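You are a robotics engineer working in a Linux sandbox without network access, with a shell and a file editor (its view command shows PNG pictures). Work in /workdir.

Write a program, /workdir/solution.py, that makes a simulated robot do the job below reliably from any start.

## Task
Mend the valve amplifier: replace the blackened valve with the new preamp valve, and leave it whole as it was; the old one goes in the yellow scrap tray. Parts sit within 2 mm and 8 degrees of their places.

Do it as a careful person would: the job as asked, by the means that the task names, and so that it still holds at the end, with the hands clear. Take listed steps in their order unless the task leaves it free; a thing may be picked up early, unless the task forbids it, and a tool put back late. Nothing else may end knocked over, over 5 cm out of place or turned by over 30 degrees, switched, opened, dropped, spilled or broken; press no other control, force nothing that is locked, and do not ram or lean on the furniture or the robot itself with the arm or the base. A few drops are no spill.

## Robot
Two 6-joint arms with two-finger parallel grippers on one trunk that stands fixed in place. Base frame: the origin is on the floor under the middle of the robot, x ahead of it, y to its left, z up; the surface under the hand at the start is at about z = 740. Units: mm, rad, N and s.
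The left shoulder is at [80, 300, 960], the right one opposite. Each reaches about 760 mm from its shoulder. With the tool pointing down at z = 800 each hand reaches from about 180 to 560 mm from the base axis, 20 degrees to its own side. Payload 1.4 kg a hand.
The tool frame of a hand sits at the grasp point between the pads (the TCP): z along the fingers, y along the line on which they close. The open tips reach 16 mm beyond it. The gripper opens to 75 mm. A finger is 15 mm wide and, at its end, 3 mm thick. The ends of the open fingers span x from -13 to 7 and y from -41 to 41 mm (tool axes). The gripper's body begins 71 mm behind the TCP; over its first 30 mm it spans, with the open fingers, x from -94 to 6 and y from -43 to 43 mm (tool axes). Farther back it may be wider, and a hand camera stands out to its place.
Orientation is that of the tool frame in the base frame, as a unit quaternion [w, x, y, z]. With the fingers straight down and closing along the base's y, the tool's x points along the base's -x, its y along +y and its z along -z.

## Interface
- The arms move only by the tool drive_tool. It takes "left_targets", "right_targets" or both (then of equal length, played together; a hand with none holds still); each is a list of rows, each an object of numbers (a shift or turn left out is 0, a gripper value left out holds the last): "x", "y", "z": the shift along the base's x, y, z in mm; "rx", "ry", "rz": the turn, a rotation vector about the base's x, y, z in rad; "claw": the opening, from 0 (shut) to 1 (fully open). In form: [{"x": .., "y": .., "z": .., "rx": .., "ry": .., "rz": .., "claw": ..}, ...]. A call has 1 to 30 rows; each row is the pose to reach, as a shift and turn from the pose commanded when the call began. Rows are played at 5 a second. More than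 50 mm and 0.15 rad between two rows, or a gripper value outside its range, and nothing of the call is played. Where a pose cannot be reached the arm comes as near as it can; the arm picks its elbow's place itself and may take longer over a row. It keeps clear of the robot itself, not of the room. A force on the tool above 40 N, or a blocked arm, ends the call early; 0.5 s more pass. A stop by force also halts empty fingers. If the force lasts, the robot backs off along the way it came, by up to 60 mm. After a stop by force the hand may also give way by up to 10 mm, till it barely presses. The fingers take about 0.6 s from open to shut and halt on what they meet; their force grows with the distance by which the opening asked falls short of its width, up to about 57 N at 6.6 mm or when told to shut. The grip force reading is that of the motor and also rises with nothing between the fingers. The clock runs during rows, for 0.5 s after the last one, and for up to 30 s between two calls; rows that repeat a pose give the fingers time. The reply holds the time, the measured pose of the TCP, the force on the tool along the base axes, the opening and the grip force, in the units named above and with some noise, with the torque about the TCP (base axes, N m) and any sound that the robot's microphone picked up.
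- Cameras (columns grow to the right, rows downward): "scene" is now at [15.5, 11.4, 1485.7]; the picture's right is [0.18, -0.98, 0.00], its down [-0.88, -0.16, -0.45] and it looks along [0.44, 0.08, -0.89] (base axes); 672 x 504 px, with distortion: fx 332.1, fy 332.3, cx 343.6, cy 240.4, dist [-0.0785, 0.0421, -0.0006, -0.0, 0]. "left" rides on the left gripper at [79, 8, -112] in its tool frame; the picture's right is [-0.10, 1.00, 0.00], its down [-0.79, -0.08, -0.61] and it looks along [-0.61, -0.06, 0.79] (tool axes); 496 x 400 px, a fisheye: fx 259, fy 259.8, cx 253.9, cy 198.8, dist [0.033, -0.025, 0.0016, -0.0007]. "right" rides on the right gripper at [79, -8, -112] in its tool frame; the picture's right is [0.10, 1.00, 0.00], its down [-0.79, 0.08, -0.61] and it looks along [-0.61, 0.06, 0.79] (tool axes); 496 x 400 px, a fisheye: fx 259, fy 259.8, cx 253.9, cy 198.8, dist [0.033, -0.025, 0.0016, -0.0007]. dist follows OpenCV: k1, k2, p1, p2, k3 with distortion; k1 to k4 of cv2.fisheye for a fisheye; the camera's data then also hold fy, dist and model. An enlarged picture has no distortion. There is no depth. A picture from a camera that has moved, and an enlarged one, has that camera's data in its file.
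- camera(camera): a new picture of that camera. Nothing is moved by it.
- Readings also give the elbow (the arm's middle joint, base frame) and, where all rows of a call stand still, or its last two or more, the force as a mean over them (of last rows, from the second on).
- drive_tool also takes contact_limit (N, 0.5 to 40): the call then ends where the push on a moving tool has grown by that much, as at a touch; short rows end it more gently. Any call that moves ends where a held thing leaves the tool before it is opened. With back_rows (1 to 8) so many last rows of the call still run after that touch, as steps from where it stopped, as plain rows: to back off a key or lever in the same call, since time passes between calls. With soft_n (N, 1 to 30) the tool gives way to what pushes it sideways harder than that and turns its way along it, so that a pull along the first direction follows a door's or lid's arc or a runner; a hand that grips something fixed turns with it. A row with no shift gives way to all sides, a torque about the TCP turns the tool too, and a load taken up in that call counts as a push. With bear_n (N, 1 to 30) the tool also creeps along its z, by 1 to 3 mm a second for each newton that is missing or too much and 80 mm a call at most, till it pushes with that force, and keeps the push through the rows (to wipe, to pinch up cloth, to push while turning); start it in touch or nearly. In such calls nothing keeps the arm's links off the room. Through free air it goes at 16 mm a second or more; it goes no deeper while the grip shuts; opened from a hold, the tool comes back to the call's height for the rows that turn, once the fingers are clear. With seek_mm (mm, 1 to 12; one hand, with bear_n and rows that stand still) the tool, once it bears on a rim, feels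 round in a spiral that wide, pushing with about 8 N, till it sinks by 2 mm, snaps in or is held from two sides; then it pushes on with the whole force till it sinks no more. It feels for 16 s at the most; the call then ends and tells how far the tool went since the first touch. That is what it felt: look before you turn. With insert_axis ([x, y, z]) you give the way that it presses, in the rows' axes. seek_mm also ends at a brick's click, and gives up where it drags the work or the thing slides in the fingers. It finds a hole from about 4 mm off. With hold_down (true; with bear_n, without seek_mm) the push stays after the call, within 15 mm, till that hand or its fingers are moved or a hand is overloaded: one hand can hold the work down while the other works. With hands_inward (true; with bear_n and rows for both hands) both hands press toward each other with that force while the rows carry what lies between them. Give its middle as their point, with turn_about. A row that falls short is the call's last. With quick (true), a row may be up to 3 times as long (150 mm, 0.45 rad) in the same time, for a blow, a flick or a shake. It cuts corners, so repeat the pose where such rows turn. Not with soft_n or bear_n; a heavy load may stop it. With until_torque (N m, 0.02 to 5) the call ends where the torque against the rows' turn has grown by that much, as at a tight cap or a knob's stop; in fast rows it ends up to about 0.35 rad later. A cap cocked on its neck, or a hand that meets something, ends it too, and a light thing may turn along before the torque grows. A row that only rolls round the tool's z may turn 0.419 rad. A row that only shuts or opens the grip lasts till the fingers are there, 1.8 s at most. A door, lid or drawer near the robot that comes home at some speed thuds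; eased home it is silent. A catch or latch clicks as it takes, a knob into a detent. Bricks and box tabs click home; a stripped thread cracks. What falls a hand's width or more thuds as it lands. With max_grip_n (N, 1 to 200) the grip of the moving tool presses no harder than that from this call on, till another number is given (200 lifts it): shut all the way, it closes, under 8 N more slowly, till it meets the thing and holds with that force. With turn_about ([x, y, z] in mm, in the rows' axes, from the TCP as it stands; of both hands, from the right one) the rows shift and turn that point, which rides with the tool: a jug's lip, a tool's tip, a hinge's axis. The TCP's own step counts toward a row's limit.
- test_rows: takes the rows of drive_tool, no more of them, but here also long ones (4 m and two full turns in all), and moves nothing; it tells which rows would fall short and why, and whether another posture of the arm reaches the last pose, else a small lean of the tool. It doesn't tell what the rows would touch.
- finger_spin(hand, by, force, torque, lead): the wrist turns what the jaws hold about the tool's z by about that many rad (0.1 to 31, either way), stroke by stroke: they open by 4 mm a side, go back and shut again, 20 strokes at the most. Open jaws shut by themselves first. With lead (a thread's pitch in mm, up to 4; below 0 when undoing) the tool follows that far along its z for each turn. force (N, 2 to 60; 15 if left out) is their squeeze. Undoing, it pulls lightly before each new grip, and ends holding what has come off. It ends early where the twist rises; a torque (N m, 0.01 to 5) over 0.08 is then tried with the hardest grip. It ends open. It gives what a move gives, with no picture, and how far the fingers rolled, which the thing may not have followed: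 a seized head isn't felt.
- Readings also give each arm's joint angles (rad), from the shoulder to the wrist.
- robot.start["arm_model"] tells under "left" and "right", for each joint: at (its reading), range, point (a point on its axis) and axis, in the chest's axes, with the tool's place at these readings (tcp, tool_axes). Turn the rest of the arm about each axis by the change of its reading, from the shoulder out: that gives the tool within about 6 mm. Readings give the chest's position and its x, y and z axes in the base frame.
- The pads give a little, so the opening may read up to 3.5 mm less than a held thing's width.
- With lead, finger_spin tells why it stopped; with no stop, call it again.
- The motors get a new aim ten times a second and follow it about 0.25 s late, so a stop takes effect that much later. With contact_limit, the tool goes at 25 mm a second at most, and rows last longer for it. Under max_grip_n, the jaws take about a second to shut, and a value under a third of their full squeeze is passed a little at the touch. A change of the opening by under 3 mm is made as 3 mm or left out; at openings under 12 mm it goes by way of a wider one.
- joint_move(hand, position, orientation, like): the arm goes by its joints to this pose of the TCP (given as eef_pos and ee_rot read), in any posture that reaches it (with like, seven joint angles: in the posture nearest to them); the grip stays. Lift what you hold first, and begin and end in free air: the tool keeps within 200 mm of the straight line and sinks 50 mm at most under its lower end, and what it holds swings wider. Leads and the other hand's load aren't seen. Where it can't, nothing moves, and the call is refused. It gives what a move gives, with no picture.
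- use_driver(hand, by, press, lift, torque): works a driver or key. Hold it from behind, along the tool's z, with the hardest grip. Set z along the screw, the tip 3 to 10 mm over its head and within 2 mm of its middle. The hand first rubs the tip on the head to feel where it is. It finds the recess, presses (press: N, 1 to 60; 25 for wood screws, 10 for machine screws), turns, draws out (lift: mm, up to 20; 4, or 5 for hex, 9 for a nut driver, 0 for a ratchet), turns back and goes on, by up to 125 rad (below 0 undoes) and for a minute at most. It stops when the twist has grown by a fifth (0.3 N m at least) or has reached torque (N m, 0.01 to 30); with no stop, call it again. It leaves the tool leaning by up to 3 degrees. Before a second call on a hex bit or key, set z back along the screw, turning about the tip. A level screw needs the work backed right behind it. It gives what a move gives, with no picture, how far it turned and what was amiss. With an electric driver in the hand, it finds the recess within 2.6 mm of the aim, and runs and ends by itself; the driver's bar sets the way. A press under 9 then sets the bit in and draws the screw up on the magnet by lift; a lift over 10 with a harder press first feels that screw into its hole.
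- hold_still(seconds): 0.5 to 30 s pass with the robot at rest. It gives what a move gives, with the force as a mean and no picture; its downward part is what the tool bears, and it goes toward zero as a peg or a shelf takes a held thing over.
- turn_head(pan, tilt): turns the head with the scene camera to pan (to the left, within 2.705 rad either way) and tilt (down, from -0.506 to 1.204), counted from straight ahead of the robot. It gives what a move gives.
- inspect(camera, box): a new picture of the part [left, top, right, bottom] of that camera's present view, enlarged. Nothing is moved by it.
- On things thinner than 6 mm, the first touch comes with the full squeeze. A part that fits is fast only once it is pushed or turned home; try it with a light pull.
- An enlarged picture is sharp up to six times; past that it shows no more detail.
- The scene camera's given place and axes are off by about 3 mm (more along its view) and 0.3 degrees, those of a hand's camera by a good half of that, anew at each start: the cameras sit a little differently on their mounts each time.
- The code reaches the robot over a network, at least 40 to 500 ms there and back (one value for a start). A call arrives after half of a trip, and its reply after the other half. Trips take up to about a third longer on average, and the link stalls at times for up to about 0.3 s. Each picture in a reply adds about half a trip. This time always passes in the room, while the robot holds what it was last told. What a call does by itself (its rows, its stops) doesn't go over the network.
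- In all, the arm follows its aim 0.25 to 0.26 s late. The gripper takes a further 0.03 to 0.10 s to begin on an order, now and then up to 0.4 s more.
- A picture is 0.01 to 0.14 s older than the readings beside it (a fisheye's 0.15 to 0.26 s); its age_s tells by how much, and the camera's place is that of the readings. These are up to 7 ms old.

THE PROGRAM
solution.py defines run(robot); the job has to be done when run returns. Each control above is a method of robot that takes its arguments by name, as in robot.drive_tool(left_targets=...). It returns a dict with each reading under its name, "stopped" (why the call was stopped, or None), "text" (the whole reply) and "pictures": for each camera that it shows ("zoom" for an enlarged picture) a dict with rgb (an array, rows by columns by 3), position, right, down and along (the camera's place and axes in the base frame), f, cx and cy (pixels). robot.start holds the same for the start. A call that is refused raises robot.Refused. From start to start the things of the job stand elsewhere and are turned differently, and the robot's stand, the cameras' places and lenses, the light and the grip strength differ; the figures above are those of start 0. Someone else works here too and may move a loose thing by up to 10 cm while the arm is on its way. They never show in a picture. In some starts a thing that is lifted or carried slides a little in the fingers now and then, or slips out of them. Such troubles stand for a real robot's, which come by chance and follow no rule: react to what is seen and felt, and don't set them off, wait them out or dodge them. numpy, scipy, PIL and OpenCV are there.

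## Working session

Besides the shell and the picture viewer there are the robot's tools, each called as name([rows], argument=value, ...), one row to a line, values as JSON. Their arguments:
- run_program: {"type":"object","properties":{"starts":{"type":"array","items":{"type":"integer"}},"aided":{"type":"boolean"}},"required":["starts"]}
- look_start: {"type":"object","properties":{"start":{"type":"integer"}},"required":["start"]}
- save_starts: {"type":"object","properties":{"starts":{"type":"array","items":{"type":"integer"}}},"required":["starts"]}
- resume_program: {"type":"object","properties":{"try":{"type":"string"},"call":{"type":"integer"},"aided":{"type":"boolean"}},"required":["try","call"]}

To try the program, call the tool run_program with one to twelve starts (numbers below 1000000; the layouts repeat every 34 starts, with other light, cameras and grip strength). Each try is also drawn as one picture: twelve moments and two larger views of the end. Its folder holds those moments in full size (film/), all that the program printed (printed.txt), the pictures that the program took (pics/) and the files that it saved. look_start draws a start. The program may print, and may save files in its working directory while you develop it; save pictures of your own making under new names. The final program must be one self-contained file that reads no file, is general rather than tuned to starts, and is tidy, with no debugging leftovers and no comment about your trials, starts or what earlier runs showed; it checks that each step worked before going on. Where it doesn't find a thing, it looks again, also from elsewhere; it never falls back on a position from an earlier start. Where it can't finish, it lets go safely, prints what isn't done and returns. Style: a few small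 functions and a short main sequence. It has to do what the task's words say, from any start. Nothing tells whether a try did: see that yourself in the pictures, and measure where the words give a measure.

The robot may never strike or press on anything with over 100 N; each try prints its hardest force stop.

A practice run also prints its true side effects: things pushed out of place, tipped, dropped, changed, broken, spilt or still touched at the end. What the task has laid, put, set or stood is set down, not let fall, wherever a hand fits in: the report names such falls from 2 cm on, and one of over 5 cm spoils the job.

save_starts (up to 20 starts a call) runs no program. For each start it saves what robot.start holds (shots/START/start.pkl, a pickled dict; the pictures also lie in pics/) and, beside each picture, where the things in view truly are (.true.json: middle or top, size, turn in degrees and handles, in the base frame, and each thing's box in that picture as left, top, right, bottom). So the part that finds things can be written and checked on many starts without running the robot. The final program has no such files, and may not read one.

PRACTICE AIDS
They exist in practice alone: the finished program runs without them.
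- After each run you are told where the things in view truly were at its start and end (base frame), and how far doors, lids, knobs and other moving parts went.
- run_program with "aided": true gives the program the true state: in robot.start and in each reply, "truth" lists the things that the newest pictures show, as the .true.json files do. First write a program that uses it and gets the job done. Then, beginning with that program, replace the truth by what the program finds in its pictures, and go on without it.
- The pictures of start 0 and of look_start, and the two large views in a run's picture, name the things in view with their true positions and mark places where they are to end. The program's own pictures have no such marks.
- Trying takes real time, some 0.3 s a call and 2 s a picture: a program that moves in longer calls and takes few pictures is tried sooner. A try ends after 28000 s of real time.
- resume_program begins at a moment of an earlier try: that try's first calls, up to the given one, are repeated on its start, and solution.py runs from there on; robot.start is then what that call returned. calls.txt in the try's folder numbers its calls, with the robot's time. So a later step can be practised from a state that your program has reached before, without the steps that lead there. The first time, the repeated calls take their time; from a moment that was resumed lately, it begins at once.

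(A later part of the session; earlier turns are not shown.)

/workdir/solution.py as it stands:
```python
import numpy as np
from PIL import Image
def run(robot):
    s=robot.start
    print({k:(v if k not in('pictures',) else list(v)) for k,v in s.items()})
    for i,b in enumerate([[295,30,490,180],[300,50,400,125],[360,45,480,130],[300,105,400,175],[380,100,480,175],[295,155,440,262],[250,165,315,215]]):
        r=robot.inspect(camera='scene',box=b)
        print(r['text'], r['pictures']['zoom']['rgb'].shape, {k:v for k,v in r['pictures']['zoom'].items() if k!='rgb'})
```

View /workdir/pics/m0.png

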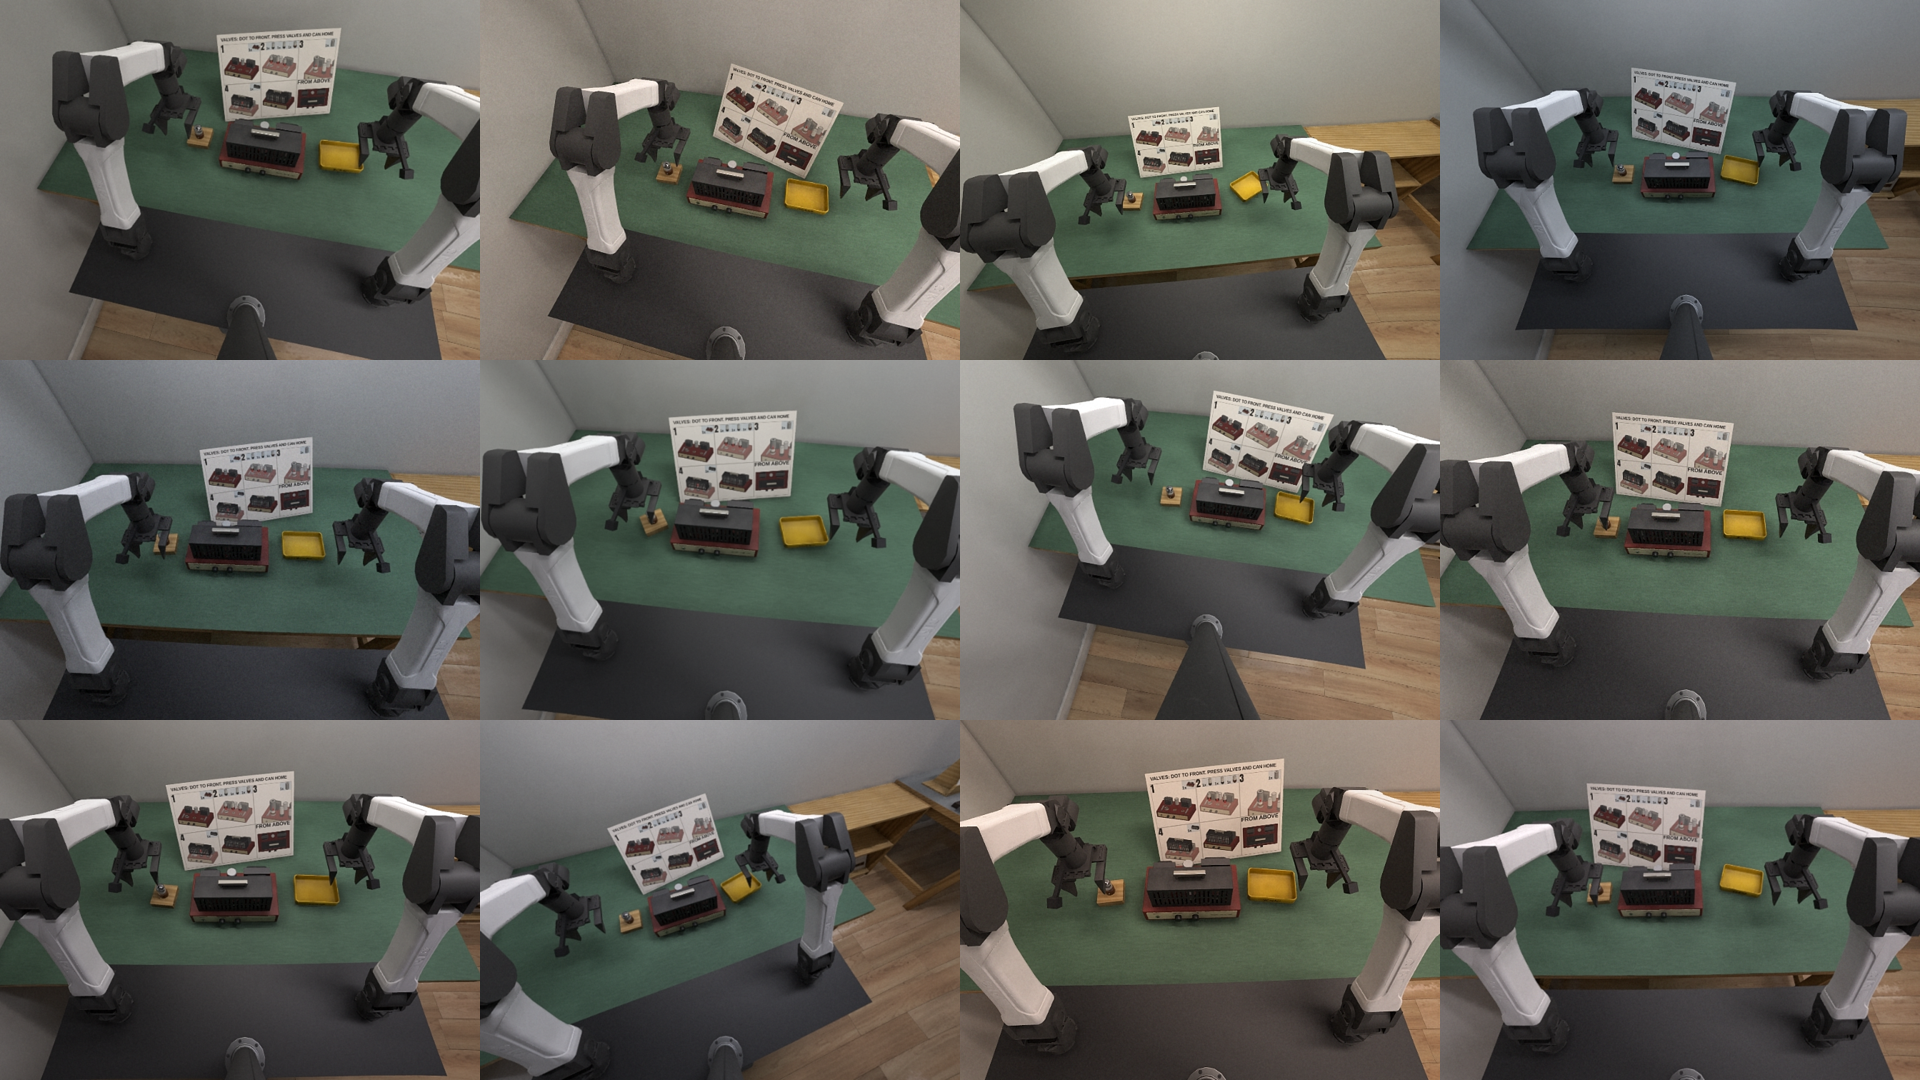

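```bash
cd /workdir; mkdir -p dev; cat > dev/kin.py <<'E'
import numpy as np, pickle
from scipy.spatial.transform import Rotation as Rot
def rot(v): return Rot.from_rotvec(v).as_matrix()
def rotvec(R): return Rot.from_matrix(R).as_rotvec()
class Kin:
    def __init__(s,start,hand):
        m=start['arm_model'][hand]; c=np.array(start['chest position'])
        k=[0,1,3,4,5,6]
        s.at=np.array(m['at'])[k]; s.rng=np.array(m['range'])[k]; s.pt=np.array(m['point'])[k]+c; s.ax=np.array(m['axis'])[k]
        s.ax/=np.linalg.norm(s.ax,axis=1)[:,None]
        s.p=np.array(m['tcp'])+c; s.R=Rot.from_matrix(np.array(m['tool_axes']).T).as_matrix()
    def fk(s,q):
        R=np.eye(3);t=np.zeros(3);A=[];P=[]
        for i in range(6):
            a=R@s.ax[i];p=R@s.pt[i]+t;A.append(a);P.append(p)
            Q=rot(a*(q[i]-s.at[i]));R=Q@R;t=Q@(t-p)+p
        p=R@s.p+t;A=np.array(A);P=np.array(P)
        return p,R@s.R,np.vstack([np.cross(A,p-P).T,A.T]),P
    def ik(s,p,R,q=None):
        q=s.at.copy() if q is None else q.copy()
        for i in range(100):
            pp,RR,J,_=s.fk(q);e=np.r_[p-pp,200*rotvec(R@RR.T)];J[3:]*=200
            if np.linalg.norm(e)<.05:break
            d=np.linalg.solve(J.T@J+30*np.eye(6),J.T@e);d*=min(1,.3/abs(d).max())
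            q=np.clip(q+d,s.rng[:,0],s.rng[:,1])
        return q,np.linalg.norm(e)
DOWN=np.diag([-1.,1,-1])
def pose(yaw,lean=0):
    # lean>0: fingers point toward heading 'yaw'
    return rot([0,0,np.radians(yaw)])@rot([0,-np.radians(lean),0])@DOWN
if __name__=='__main__':
    st=pickle.load(open('shots/0/start.pkl','rb'));L=Kin(st,'left');Rr=Kin(st,'right')
    np.set_printoptions(precision=2,suppress=True,linewidth=150)
    def ok(K,p,R):
        q,e=K.ik(np.array(p,float),R)
        m=min((q-K.rng[:,0]).min(),(K.rng[:,1]-q).min())
        return f'{m:.2f}' if e<.5 else ' -- '
    amps=[(377,-20),(377,130),(427,-20),(427,80),(477,30),(477,80),(477,-20),(477,130)]
    print(amps)
    for name,K,yaw in(('L',L,-90),('R',Rr,90),('L',L,90),('R',Rr,-90)):
      for lean in(-30,0,15,30,45,60):
        print('cage',name,yaw,lean,[ok(K,(x,y,912),pose(yaw,lean))+'/'+ok(K,(x,y,1005),pose(yaw,lean)) for x,y in amps])
    for name,K,yaws in(('L',L,(0,-30)),('R',Rr,(30,45,60))):
     for yaw in yaws:
      for lean in(0,15,30,45,60):
        print('can',name,yaw,lean,[ok(K,(x,y+70,845),pose(yaw,lean))+'/'+ok(K,(x,y+70,925),pose(yaw,lean)) for x,y in amps])
E
python3 dev/kin.py
```

```text
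[(377, -20), (377, 130), (427, -20), (427, 80), (477, 30), (477, 80), (477, -20), (477, 130)]
cage L -90 -30 [' -- / -- ', '0.00/ -- ', ' -- / -- ', ' -- / -- ', ' -- / -- ', ' -- / -- ', ' -- / -- ', ' -- / -- ']
cage L -90 0 ['0.06/ -- ', '0.39/0.02', ' -- / -- ', '0.21/ -- ', ' -- / -- ', ' -- / -- ', ' -- / -- ', '0.14/ -- ']
cage L -90 15 ['0.43/ -- ', '0.54/0.18', '0.27/ -- ', '0.43/0.02', '0.15/ -- ', '0.27/ -- ', ' -- / -- ', '0.32/ -- ']
cage L -90 30 ['0.75/0.37', '0.68/0.31', '0.62/0.19', '0.63/0.26', '0.48/ -- ', '0.49/0.06', '0.42/ -- ', '0.47/0.06']
cage L -90 45 ['0.93/0.71', '0.78/0.44', '0.90/0.58', '0.81/0.47', '0.75/0.37', '0.69/0.32', '0.78/0.38', '0.59/0.22']
cage L -90 60 ['0.71/0.71', '0.51/0.51', '0.67/0.67', '0.54/0.54', '0.58/0.58', '0.53/0.53', '0.64/0.64', '0.50/0.36']
cage R 90 -30 [' -- / -- ', ' -- / -- ', ' -- / -- ', ' -- / -- ', ' -- / -- ', ' -- / -- ', ' -- / -- ', ' -- / -- ']
cage R 90 0 ['0.20/ -- ', ' -- / -- ', '0.01/ -- ', ' -- / -- ', ' -- / -- ', ' -- / -- ', ' -- / -- ', ' -- / -- ']
cage R 90 15 ['0.49/0.10', ' -- / -- ', '0.36/ -- ', ' -- / -- ', ' -- / -- ', ' -- / -- ', '0.11/ -- ', ' -- / -- ']
cage R 90 30 ['0.75/0.39', '0.59/ -- ', '0.64/0.25', '0.53/ -- ', '0.40/ -- ', ' -- / -- ', '0.47/ -- ', ' -- / -- ']
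cage R 90 45 ['0.89/0.67', '1.04/0.68', '0.86/0.55', '0.94/0.57', '0.78/0.37', '0.75/ -- ', '0.76/0.38', '0.57/ -- ']
cage R 90 60 ['0.65/0.65', '0.87/0.87', '0.62/0.62', '0.75/0.75', '0.65/0.65', '0.71/0.71', '0.59/0.59', '0.77/0.77']
cage L 90 -30 [' -- / -- ', '0.31/0.31', ' -- / -- ', '0.19/0.19', '0.10/0.10', '0.22/0.22', ' -- / -- ', '0.35/0.20']
cage L 90 0 [' -- / -- ', '0.11/0.08', ' -- / -- ', '0.04/ -- ', ' -- / -- ', '0.09/ -- ', ' -- / -- ', '0.20/ -- ']
cage L 90 15 [' -- / -- ', ' -- / -- ', ' -- / -- ', ' -- / -- ', ' -- / -- ', ' -- / -- ', ' -- / -- ', '0.06/ -- ']
cage L 90 30 [' -- / -- ', ' -- / -- ', ' -- / -- ', ' -- / -- ', ' -- / -- ', ' -- / -- ', ' -- / -- ', ' -- / -- ']
cage L 90 45 [' -- / -- ', ' -- / -- ', ' -- / -- ', ' -- / -- ', ' -- / -- ', ' -- / -- ', ' -- / -- ', ' -- / -- ']
cage L 90 60 [' -- / -- ', ' -- / -- ', ' -- / -- ', ' -- / -- ', ' -- / -- ', ' -- / -- ', ' -- / -- ', ' -- / -- ']
cage R -90 -30 [' -- / -- ', ' -- / -- ', '0.03/0.03', ' -- / -- ', ' -- / -- ', ' -- / -- ', '0.07/0.07', ' -- / -- ']
cage R -90 0 [' -- / -- ', ' -- / -- ', ' -- / -- ', ' -- / -- ', ' -- / -- ', ' -- / -- ', ' -- / -- ', ' -- / -- ']
cage R -90 15 [' -- / -- ', ' -- / -- ', ' -- / -- ', ' -- / -- ', ' -- / -- ', ' -- / -- ', ' -- / -- ', ' -- / -- ']
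cage R -90 30 [' -- / -- ', ' -- / -- ', ' -- / -- ', ' -- / -- ', ' -- / -- ', ' -- / -- ', ' -- / -- ', ' -- / -- ']
cage R -90 45 [' -- / -- ', ' -- / -- ', ' -- / -- ', ' -- / -- ', ' -- / -- ', ' -- / -- ', ' -- / -- ', ' -- / -- ']
cage R -90 60 [' -- / -- ', ' -- / -- ', ' -- / -- ', ' -- / -- ', ' -- / -- ', ' -- / -- ', ' -- / -- ', ' -- / -- ']
can L 0 0 ['0.49/0.20', '0.64/0.35', '0.34/0.00', '0.49/0.21', '0.22/ -- ', '0.32/ -- ', ' -- / -- ', '0.38/0.06']
can L 0 15 ['0.81/0.52', '0.97/0.66', '0.73/0.44', '0.87/0.58', '0.70/0.41', '0.76/0.48', '0.60/0.29', '0.81/0.53']
can L 0 30 ['1.12/0.82', '0.74/0.94', '1.09/0.80', '1.02/0.93', '1.11/0.83', '1.18/0.89', '1.02/0.74', '1.16/0.93']
can L 0 45 ['0.89/0.99', '0.47/0.67', '1.03/1.05', '0.75/0.92', '1.06/1.16', '0.94/1.10', '1.10/1.10', '0.85/1.01']
can L 0 60 ['0.68/0.78', '0.24/0.41', '0.81/0.87', '0.52/0.65', '0.82/0.93', '0.70/0.81', '0.94/0.94', '0.61/0.73']
can L -30 0 ['0.46/0.17', '0.64/0.35', '0.30/ -- ', '0.49/0.20', '0.19/ -- ', '0.31/ -- ', ' -- / -- ', '0.38/0.07']
can L -30 15 ['0.87/0.58', '0.98/0.67', '0.78/0.49', '0.89/0.60', '0.73/0.44', '0.78/0.49', '0.65/0.34', '0.81/0.52']
can L -30 30 ['1.03/0.97', '0.73/0.93', '1.22/0.93', '0.99/0.98', '1.19/0.90', '1.21/0.92', '1.14/0.86', '1.16/0.92']
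can L -30 45 ['0.73/0.90', '0.46/0.66', '0.90/1.06', '0.70/0.87', '0.99/1.14', '0.91/1.07', '1.10/1.25', '0.86/1.02']
can L -30 60 ['0.49/0.62', '0.22/0.39', '0.65/0.77', '0.46/0.59', '0.73/0.84', '0.66/0.77', '0.83/0.94', '0.62/0.74']
can R 30 0 ['0.12/ -- ', ' -- / -- ', ' -- / -- ', ' -- / -- ', ' -- / -- ', ' -- / -- ', ' -- / -- ', ' -- / -- ']
can R 30 15 ['0.68/0.39', ' -- / -- ', '0.55/0.16', ' -- / -- ', ' -- / -- ', ' -- / -- ', ' -- / -- ', ' -- / -- ']
can R 30 30 ['1.13/0.85', '0.43/ -- ', '1.06/0.78', '0.73/ -- ', '0.79/0.21', ' -- / -- ', '0.96/0.67', ' -- / -- ']
can R 30 45 ['1.07/1.23', '1.15/0.93', '1.23/1.26', '1.23/1.04', '1.26/1.10', '1.07/0.84', '1.38/1.20', '0.56/ -- ']
can R 30 60 ['0.81/0.93', '1.03/1.03', '0.96/1.06', '1.15/1.15', '1.19/1.27', '1.21/1.22', '1.09/1.23', '1.06/1.03']
can R 45 0 ['0.09/ -- ', ' -- / -- ', ' -- / -- ', ' -- / -- ', ' -- / -- ', ' -- / -- ', ' -- / -- ', ' -- / -- ']
can R 45 15 ['0.70/0.40', ' -- / -- ', '0.56/0.18', ' -- / -- ', ' -- / -- ', ' -- / -- ', ' -- / -- ', ' -- / -- ']
can R 45 30 ['1.17/0.89', '0.62/ -- ', '1.08/0.81', '0.80/ -- ', '0.82/0.38', ' -- / -- ', '0.97/0.68', ' -- / -- ']
can R 45 45 ['1.03/1.19', '1.20/1.06', '1.21/1.29', '1.26/1.12', '1.27/1.14', '1.12/0.91', '1.39/1.22', '0.70/ -- ']
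can R 45 60 ['0.77/0.88', '1.22/1.30', '0.93/1.04', '1.17/1.42', '1.15/1.39', '1.23/1.37', '1.08/1.22', '1.09/1.13']
can R 60 0 ['0.10/ -- ', ' -- / -- ', ' -- / -- ', ' -- / -- ', ' -- / -- ', ' -- / -- ', ' -- / -- ', ' -- / -- ']
can R 60 15 ['0.69/0.40', ' -- / -- ', '0.54/0.16', ' -- / -- ', ' -- / -- ', ' -- / -- ', ' -- / -- ', ' -- / -- ']
can R 60 30 ['1.15/0.87', '0.65/ -- ', '1.05/0.77', '0.79/ -- ', '0.78/ -- ', ' -- / -- ', '0.92/0.62', ' -- / -- ']
can R 60 45 ['1.05/1.20', '1.21/1.09', '1.24/1.25', '1.25/1.11', '1.25/1.09', '1.09/0.87', '1.25/1.15', '0.68/ -- ']
can R 60 60 ['0.79/0.90', '1.19/1.44', '0.97/1.07', '1.18/1.36', '1.21/1.23', '1.22/1.30', '1.15/1.15', '1.09/1.11']
```

```bash
cd /workdir; cat > dev/base0.py <<'E'
import numpy as np, pickle, cv2
from scipy.spatial.transform import Rotation as Rot
np.set_printoptions(precision=2,suppress=True,linewidth=170)
def rot(v): return Rot.from_rotvec(v).as_matrix()
def rotvec(R): return Rot.from_matrix(R).as_rotvec()
DOWN=np.diag([-1.,1,-1])
def pose(yaw,lean=0): return rot([0,0,np.radians(yaw)])@rot([0,-np.radians(lean),0])@DOWN
LOG=[]
class Arm:
    def __init__(s,robot,hand):
        s.robot=robot;s.hand=hand;s.take(robot.start);s.cp=s.p.copy();s.cR=s.R.copy()
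    def take(s,r):
        s.r=r;h=s.hand
        s.p=np.array(r[h+'_eef_pos']);s.R=Rot.from_quat(r[h+'_ee_rot'],scalar_first=True).as_matrix()
        s.f=np.array(r[h+'_force']);s.w=r[h+'_grip_width']
    def drive(s,rows,tag='',**kw):
        r=s.robot.drive_tool(**{s.hand+'_targets':rows},**kw);s.take(r)
        l=rows[-1]
        s.cp=s.cp+[l.get(k,0) for k in 'xyz'];s.cR=rot([l.get(k,0) for k in('rx','ry','rz')])@s.cR
        print(s.hand,tag,'t',r['t'],'p',s.p,'err',s.p-s.cp,np.degrees(rotvec(s.R@s.cR.T)),'F',s.f,'T',r[s.hand+'_ft_torque'],'w',s.w,r[s.hand+'_grip_force'],r['stopped'],list(r.get('pictures',{})))
        if r['stopped']:print(r['text'])
        return r
    def go(s,p,R=None,step=30,claw=None,tag='',hold=1,**kw):
        R=s.cR if R is None else R
        d=np.array(p,float)-s.cp;w=rotvec(R@s.cR.T)
        n=int(min(30-hold,max(1,np.ceil(np.linalg.norm(d)/step),np.ceil(np.linalg.norm(w)/.11))))
        rows=[dict(zip(('x','y','z','rx','ry','rz'),map(float,np.r_[d,w]*min(1,(i+1)/n)))) for i in range(n+hold)]
        if claw is not None:
            for r in rows:r['claw']=claw
        return s.drive(rows,tag,**kw)
    def settle(s,p,R=None,n=2,tag='',**kw):
        R=s.cR if R is None else R
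        for i in range(n): s.go(s.cp+np.array(p)-s.p,R@s.R.T@s.cR,tag=tag+' settle',**kw)
    def claw(s,c,**kw): return s.drive([{'claw':c}]*3,'claw',**kw)
def truth(robot,name,r=None):
    for t in (r or robot.start)['truth']:
        if t['name']==name and 'centre' in t:return np.array(t['centre'])
def zoom(robot,cam,box):
    return robot.inspect(camera=cam,box=[int(b) for b in box])['pictures']['zoom']
E
cat > dev/e1.py <<'E'
def run(robot):
    L=Arm(robot,'left');R=Arm(robot,'right')
    c=truth(robot,'valve cage')
    r=L.go([400,300,990],pose(0,20),tag='up');print(r['text'])
    r=R.go([400,-300,990],pose(0,20),tag='up')
    R.go([c[0],c[1],980],pose(90,45),tag='over')
    R.settle([c[0],c[1],980],pose(90,45))
    robot.camera(camera='right')
    zoom(robot,'right',[130,80,378,280])
    zoom(robot,'scene',[295,155,440,262])
    R.go(R.cp+[0,0,-40],tag='down')
    robot.camera(camera='right')
    zoom(robot,'right',[130,80,378,280])
    zoom(robot,'scene',[295,155,440,262])
    L.go([330,220,930],pose(-50,60),tag='look')
    robot.camera(camera='left')
    zoom(robot,'left',[130,80,378,280])
E
cat dev/base0.py dev/e1.py > solution.py
```

```text
(no output)
```

run_program(starts=[0], aided=true)

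```text
start 0: the program ran to its end; ended at 21 s after 15 calls; force stops 0; side effects: none; picture: runs/003_start0/film.png
truly, at the start (base frame, mm): valve cage middle [427.0, 30.0, 861.0], turned -90.0 degrees; preamp valve middle [483.0, 269.0, 784.0], turned -90.0 degrees; power valve middle [427.0, 30.0, 833.0], turned -90.0 degrees; rectifier valve middle [427.0, -40.0, 829.0], turned -90.0 degrees; shield can middle [427.0, 100.0, 835.0], turned -90.0 degrees; yellow scrap tray top [492.0, -245.0, 744.0], turned -86.0 degrees; valve stand middle [483.0, 269.0, 752.0], turned -90.0 degrees; yellow scrap tray middle [492.0, -245.0, 755.0], turned -86.0 degrees; valve amplifier middle [450.0, 30.0, 800.0], turned -90.0 degrees; leaflet middle [729.0, 22.0, 873.0], turned -74.0 degrees
truly, at the end (base frame, mm): valve cage middle [427.0, 30.0, 861.0], turned -90.0 degrees; preamp valve middle [483.0, 269.0, 784.0], turned -90.0 degrees; power valve middle [427.0, 30.0, 833.0], turned -90.0 degrees; rectifier valve middle [427.0, -40.0, 829.0], turned -90.0 degrees; shield can middle [427.0, 100.0, 835.0], turned -90.0 degrees; yellow scrap tray top [492.0, -245.0, 744.0], turned -86.0 degrees; valve amplifier middle [450.0, 30.0, 800.0], turned -90.0 degrees; valve stand middle [483.0, 269.0, 752.0], turned -90.0 degrees; leaflet middle [729.0, 22.0, 873.0], turned -74.0 degrees; yellow scrap tray middle [492.0, -245.0, 755.0], turned -86.0 degrees
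left up t 1.8 p [397.8 299.2 988.9] err [-2.2 -0.8 -1.1] [-0.01  0.66 -0.58] F [3.2 0.8 0.4] T [0.0, 0.02, -0.04] w 74.9 0.1 None []
t: 1.8
left_eef_pos: [397.8, 299.2, 988.9]
left_ee_rot: [0.168, 0.005, 0.986, -0.001]
left_force: [3.2, 0.8, 0.4]
left_ft_torque: [0.0, 0.02, -0.04]
left_grip_width: 74.9
left_grip_force: 0.1
left_joint angles: [0.002, 0.105, 0.0, 1.676, 1.025, 1.569, -0.007]
left_elbow: [108.0, 300.0, 1223.1]
right_eef_pos: [400.1, -301.2, 884.8]
right_ee_rot: [0.003, -0.005, 1.0, -0.004]
right_force: [0.1, 0.0, 0.7]
right_ft_torque: [0.0, 0.01, -0.03]
right_grip_width: 74.9
right_grip_force: 0.2
right_joint angles: [0.002, 0.471, 0.0, 1.62, 1.042, 1.578, -0.009]
right_elbow: [199.9, -299.9, 1195.0]
left joints allow a turn about the tool's z of: [2.094, -2.094]
chest position: [-0.1, 0.1, 960.0]
chest axes: [[1.0, 0.0, 0.0], [0.0, 1.0, 0.0], [0.0, 0.0, 1.0]]
head pan, tilt: [0.183, 1.107]
right up t 3.7 p [ 398.7 -300.2  988.9] err [-1.3 -0.2 -1.1] [-0.44  0.55  0.5 ] F [ 3.6 -0.9  1.4] T [-0.02, 0.05, -0.01] w 74.9 0.1 None []
right over t 7.9 p [428.   31.  980.8] err [1.  1.  0.8] [-0.18 -0.46 -0.8 ] F [-5.2 -2.  -1.6] T [0.0, -0.05, -0.06] w 74.9 0.1 None []
right  settle t 9.2 p [427.3  30.4 979.9] err [1.3 1.4 0.7] [-0.1  -0.58 -0.5 ] F [-5.1 -2.4 -1.7] T [-0.04, -0.03, -0.04] w 74.9 0.0 None []
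right  settle t 10.5 p [427.8  29.8 980.5] err [2.1 1.2 1.2] [-0.13 -0.6  -0.25] F [-4.  -1.8 -1.9] T [-0.07, -0.01, -0.03] w 74.9 0.0 None []
right down t 14.0 p [424.9  26.5 939.7] err [-0.8 -2.1  0.4] [-0.65  0.63 -0.26] F [2.3 0.5 1.7] T [-0.09, 0.06, -0.09] w 74.9 0.0 None []
left look t 19.1 p [328.  220.8 928.5] err [-2.   0.8 -1.5] [0.22 1.48 0.9 ] F [2.3 0.  0.7] T [0.01, 0.1, 0.05] w 74.9 0.0 None []
```

```bash
cd /workdir; cat > dev/mont.py <<'E'
import sys,glob,os
from PIL import Image,ImageDraw
# mont.py out cols w files...
out,cols,w=sys.argv[1],int(sys.argv[2]),int(sys.argv[3]);fs=sys.argv[4:]
h=int(w*.78);rows=-(-len(fs)//cols)
W=Image.new('RGB',(cols*w,rows*h))
for i,f in enumerate(fs):
    im=Image.open(f).convert('RGB');k=min(w/im.width,h/im.height);im=im.resize((int(im.width*k),int(im.height*k)),Image.LANCZOS)
    if os.environ.get('G'): im=im.point(lambda v:255*(v/255)**float(os.environ['G']))
    ImageDraw.Draw(im).text((2,2),os.path.basename(f),fill=(255,255,0))
    W.paste(im,((i%cols)*w,(i//cols)*h))
W.save(out)
E
ls runs/003_start0/pics/*.png; python3 dev/mont.py pics/a.png 3 560 $(ls runs/003_start0/pics/*.png | tail -n +4)
```

```text
runs/003_start0/pics/000_left.png
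runs/003_start0/pics/000_right.png
runs/003_start0/pics/000_scene.png
runs/003_start0/pics/007_right.png
runs/003_start0/pics/008_zoom.png
runs/003_start0/pics/009_zoom.png
runs/003_start0/pics/012_right.png
runs/003_start0/pics/013_zoom.png
runs/003_start0/pics/014_zoom.png
runs/003_start0/pics/017_left.png
runs/003_start0/pics/018_zoom.png
```

View /workdir/pics/a.png

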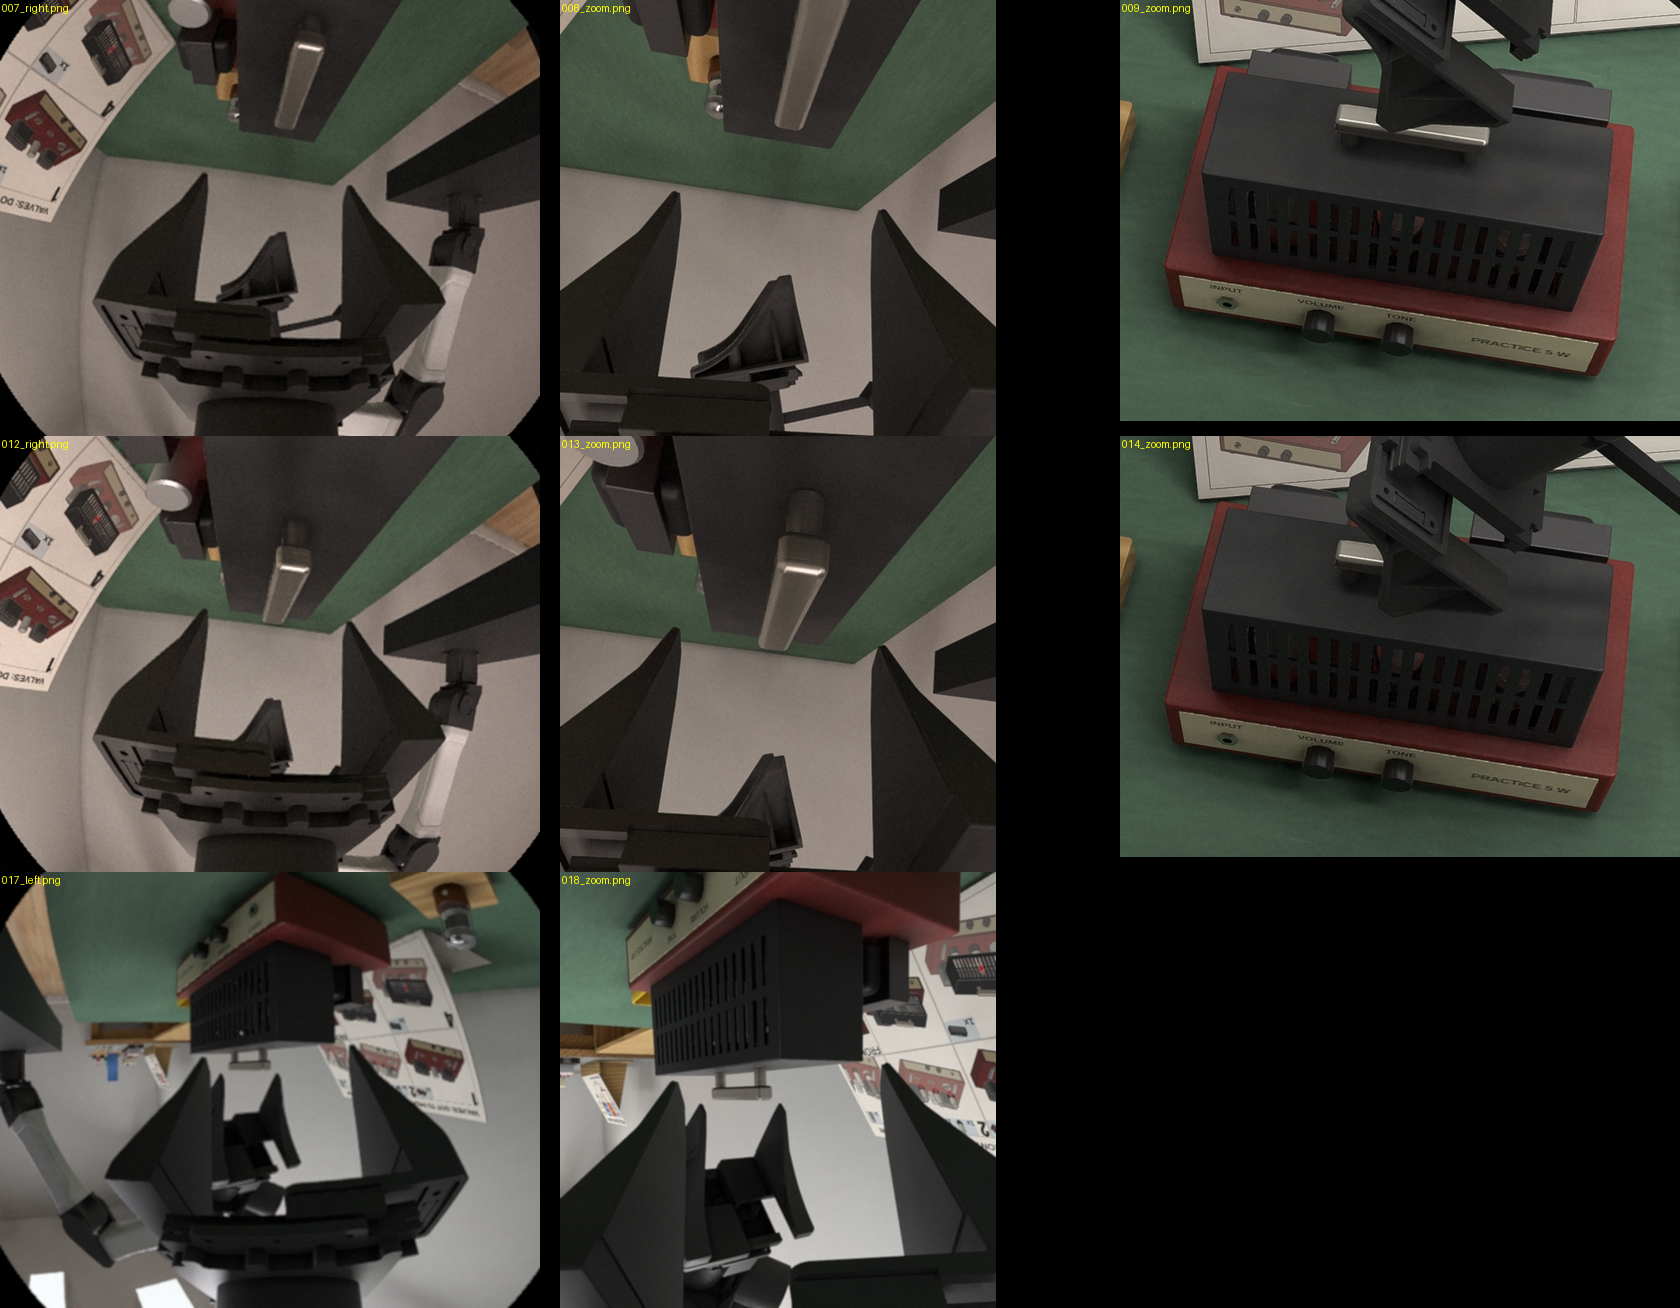

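```bash
cd /workdir; cat > dev/cam.py <<'E'
import numpy as np, json, cv2
from PIL import Image
from scipy.spatial.transform import Rotation as Rot
np.set_printoptions(precision=2,suppress=True,linewidth=170)
def rot(v): return Rot.from_rotvec(v).as_matrix()
def rotvec(R): return Rot.from_matrix(R).as_rotvec()
def load(path):
    d=json.load(open(path.replace('.png','.json')));d['rgb']=np.array(Image.open(path).convert('RGB'));return d
class Cam:
    def __init__(s,d):
        s.d=d;s.rgb=d['rgb'];s.p=np.array(d['position'],float)
        s.R=Rot.from_matrix(np.array([d['right'],d['down'],d['along']]).T).as_matrix()
        s.f=np.array([d['f'],d.get('fy',d['f'])]);s.c=np.array([d['cx'],d['cy']]);s.k=d.get('dist');s.fish=d.get('model')=='fisheye'
    def px(s,P):
        X=(np.asarray(P,float)-s.p)@s.R
        if s.fish:
            r=np.hypot(X[...,0],X[...,1])+1e-9;t=np.arctan2(r,X[...,2]);k=s.k
            u=X[...,:2]*(t*(1+k[0]*t**2+k[1]*t**4+k[2]*t**6+k[3]*t**8)/r)[...,None]
        else:
            u=X[...,:2]/X[...,2:]
            if s.k is not None:
                k=s.k;x,y=u[...,0],u[...,1];r=x*x+y*y;g=1+k[0]*r+k[1]*r*r+k[4]*r**3
                u=np.stack([x*g+2*k[2]*x*y+k[3]*(r+2*x*x),y*g+k[2]*(r+2*y*y)+2*k[3]*x*y],-1)
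        return u*s.f+s.c
    def ray(s,uv):
        u=(np.asarray(uv,float)-s.c)/s.f;sh=u.shape
        if s.k is not None:
            fn=cv2.fisheye.undistortPoints if s.fish else cv2.undistortPoints
            u=fn(u.reshape(-1,1,2),np.eye(3),np.array(s.k,float)).reshape(sh)
        v=np.concatenate([u,np.ones(sh[:-1]+(1,))],-1)@s.R.T
        return v/np.linalg.norm(v,axis=-1,keepdims=True)
    def on(s,uv,val,ax=2):
        v=s.ray(uv);return s.p+v*((val-s.p[ax])/v[...,ax])[...,None]
E
cat > dev/t.py <<'E'
from cam import *
c=Cam(load('/workdir/runs/001_start0/pics/006_zoom.png'))
print('cage bottom',c.on([[112,303],[546,373]],802))
print('cage top front',c.on([[99,208],[581,282]],391,0))
for z in (890,894,898):print('cage top',c.on([[99,208],[581,282],[128,88],[591,155]],z))
print('chassis top',c.on([[55,322],[596,408],[617,153],[120,79]],802))
print('panel',c.on([[70,331],[574,412],[561,448],[76,368]],377,0))
print('handle',c.on([[260,125],[444,152],[443,172],[258,144]],920))
E
cd dev; python3 t.py
```

```text
cage bottom [[396.94 141.5  802.  ]
 [397.05 -83.19 802.  ]]
cage top front [[391.   139.76 898.98]
 [391.   -80.85 900.2 ]]
cage top [[396.75 141.72 890.  ]
 [397.54 -82.46 890.  ]
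 [467.41 143.1  890.  ]
 [468.79 -81.53 890.  ]]
cage top [[394.19 140.85 894.  ]
 [394.98 -81.83 894.  ]
 [464.38 142.22 894.  ]
 [465.74 -80.91 894.  ]]
cage top [[391.63 139.97 898.  ]
 [392.41 -81.2  898.  ]
 [461.34 141.33 898.  ]
 [462.7  -80.28 898.  ]]
chassis top [[ 380.54  167.91  802.  ]
 [ 381.86 -109.55  802.  ]
 [ 539.67 -109.11  802.  ]
 [ 539.5   168.29  802.  ]]
panel [[ 377.    159.21  801.59]
 [ 377.    -98.73  803.16]
 [ 377.   -100.54  761.12]
 [ 377.    159.7   760.73]]
handle [[435.08  72.85 920.  ]
 [435.49 -11.44 920.  ]
 [424.54 -12.31 920.  ]
 [424.49  71.92 920.  ]]
```

```bash
cd /workdir; cat > dev/e2.py <<'E'
def run(robot):
    L=Arm(robot,'left');R=Arm(robot,'right')
    c=truth(robot,'valve cage')
    L.go([400,300,990],pose(0,20),tag='up')
    R.go([400,-300,990],pose(0,20),tag='up')
    G=pose(90,35)
    R.go([c[0],c[1],970],G,tag='over',claw=.7)
    R.go([c[0],c[1],915],G,tag='down',step=10)
    robot.camera(camera='right')
    R.claw(0)
    robot.camera(camera='right')
    R.go(R.cp+[0,0,15],step=3,tag='lift')
    R.go(R.cp+[0,0,15],step=3,tag='lift')
    R.go(R.cp+[0,0,70],step=8,tag='lift')
    robot.camera(camera='right')
    robot.camera(camera='scene')
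    R.go([310,c[1]-60,1015],step=15)
    R.go([300,c[1]-230,1015],step=15)
    R.go([300,c[1]-230,880],step=15)
    R.go([300,c[1]-230,845],step=3,contact_limit=6)
    robot.camera(camera='scene')
    zoom(robot,'scene',[295,155,440,262])
    zoom(robot,'scene',[310,180,380,235])
    zoom(robot,'scene',[250,165,315,215])
    L.go([c[0],c[1]+70,930],pose(0,25),tag='look')
    robot.camera(camera='left')
    zoom(robot,'left',[130,0,378,200])
    L.go([c[0],c[1]+70,885],pose(0,25),tag='look')
    robot.camera(camera='left')
    zoom(robot,'left',[130,0,378,200])
E
cat dev/base0.py dev/e2.py > solution.py
```

```text
(no output)
```

run_program(starts=[0], aided=true)

```text
start 0: the program ran to its end; ended at 43 s after 26 calls; force stops 0; side effects: va cage is still touched; picture: runs/004_start0/film.png
truly, at the start (base frame, mm): valve cage middle [427.0, 30.0, 861.0], turned -90.0 degrees; preamp valve middle [483.0, 269.0, 784.0], turned -90.0 degrees; power valve middle [427.0, 30.0, 833.0], turned -90.0 degrees; rectifier valve middle [427.0, -40.0, 829.0], turned -90.0 degrees; shield can middle [427.0, 100.0, 835.0], turned -90.0 degrees; yellow scrap tray top [492.0, -245.0, 744.0], turned -86.0 degrees; valve stand middle [483.0, 269.0, 752.0], turned -90.0 degrees; yellow scrap tray middle [492.0, -245.0, 755.0], turned -86.0 degrees; valve amplifier middle [450.0, 30.0, 800.0], turned -90.0 degrees; leaflet middle [729.0, 22.0, 873.0], turned -74.0 degrees
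truly, at the end (base frame, mm): valve cage middle [300.0, -203.0, 800.0], turned -88.0 degrees; preamp valve middle [483.0, 269.0, 784.0], turned -90.0 degrees; power valve middle [427.0, 30.0, 833.0], turned -90.0 degrees; rectifier valve middle [427.0, -40.0, 829.0], turned -90.0 degrees; shield can middle [427.0, 100.0, 835.0], turned -90.0 degrees; blackened valve middle [427.0, 100.0, 824.0], turned -90.0 degrees; yellow scrap tray top [492.0, -245.0, 744.0], turned -86.0 degrees; valve amplifier middle [450.0, 30.0, 800.0], turned -90.0 degrees; valve stand middle [483.0, 269.0, 752.0], turned -90.0 degrees; yellow scrap tray middle [492.0, -245.0, 755.0], turned -86.0 degrees; leaflet middle [729.0, 22.0, 873.0], turned -74.0 degrees
  28.9 916. ] err [-2.6 -1.1  1. ] [-0.28  1.56 -1.72] F [-5.  -2.7  1. ] T [-0.03, 0.16, -0.41] w 13.7 57.1 None []
right lift t 15.5 p [424.9  27.7 926.1] err [-2.1 -2.3 -3.9] [-0.69  1.27 -0.53] F [-5.  -2.6 -5.9] T [0.09, 0.02, -0.03] w 13.7 57.1 None []
right lift t 17.6 p [423.7  27.4 938.7] err [-3.3 -2.6 -6.3] [-0.87  1.4  -0.41] F [-3.  -1.1 -6.5] T [0.07, 0.03, -0.01] w 13.7 57.4 None []
right lift t 20.5 p [ 424.4   27.9 1011.7] err [-2.6 -2.1 -3.3] [-0.62  1.15 -0.4 ] F [-6.9 -4.1 -8.2] T [0.09, 0.01, 0.02] w 13.7 57.1 None []
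right  t 24.7 p [ 306.5  -34.8 1010.2] err [-3.5 -4.8 -4.8] [-1.46  1.59  0.33] F [ 3.5  2.  -3.2] T [0.03, 0.08, 0.08] w 13.7 56.9 None []
right  t 28.3 p [ 300.7 -203.7 1012.8] err [ 0.7 -3.7 -2.2] [-1.56  0.65 -0.73] F [ 3.5  1.  -2.6] T [-0.06, 0.0, -0.02] w 13.7 57.2 None []
right  t 31.1 p [ 297.6 -205.5  877.7] err [-2.4 -5.5 -2.3] [-1.64  1.2  -0.56] F [-0.3  1.2 -1.8] T [-0.01, 0.05, -0.04] w 13.7 57.2 None []
right  t 34.2 p [ 296.7 -201.9  853.3] err [-3.3 -1.9  8.3] [-0.69  1.18 -0.22] F [ 1.2 -0.4 -5.1] T [0.17, 0.01, -0.01] w 13.7 57.0 stopped in row 11 (right hand): the force on the tool changed by as much as was asked; the commanded pose now lies on the row's line, as far along as the tool got []
t: 34.2
left_eef_pos: [397.8, 299.2, 989.3]
left_ee_rot: [0.169, 0.005, 0.986, -0.001]
left_force: [-0.3, 0.5, 0.9]
left_ft_torque: [-0.04, 0.01, -0.04]
left_grip_width: 74.9
left_grip_force: 0.0
left_joint angles: [0.002, 0.103, 0.0, 1.676, 1.023, 1.569, -0.007]
left_elbow: [106.9, 300.0, 1223.1]
right_eef_pos: [296.7, -201.9, 853.3]
right_ee_rot: [0.202, -0.672, 0.679, 0.215]
right_force: [1.2, -0.4, -5.1]
right_ft_torque: [0.17, 0.01, -0.01]
right_grip_width: 13.7
right_grip_force: 57.0
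right_joint angles: [0.168, 0.01, 0.0, 2.365, 0.67, 0.979, -1.363]
right_elbow: [82.1, -296.1, 1223.9]
right joints allow a turn about the tool's z of: [3.665, -0.524]
chest position: [-0.1, 0.1, 960.0]
chest axes: [[1.0, 0.0, 0.0], [0.0, 1.0, 0.0], [0.0, 0.0, 1.0]]
head pan, tilt: [0.183, 1.107]
stopped in row 11 (right hand): the force on the tool changed by as much as was asked; the commanded pose now lies on the row's line, as far along as the tool got
left look t 39.3 p [422.5 100.4 929.5] err [-4.5  0.4 -0.5] [ 0.32  1.1  -1.45] F [-4.7  3.3 -0.2] T [0.01, 0.05, -0.06] w 74.9 0.1 None []
left look t 41.9 p [421.3  99.9 886.1] err [-5.7 -0.1  1.1] [ 0.52  0.99 -1.29] F [0.3 0.2 1.7] T [0.03, 0.06, -0.07] w 74.9 0.1 None []
```

```bash
cd /workdir; G=0.8 python3 dev/mont.py pics/a.png 3 620 $(ls runs/004_start0/pics/*.png | tail -n 9)
```

```text
(no output)
```

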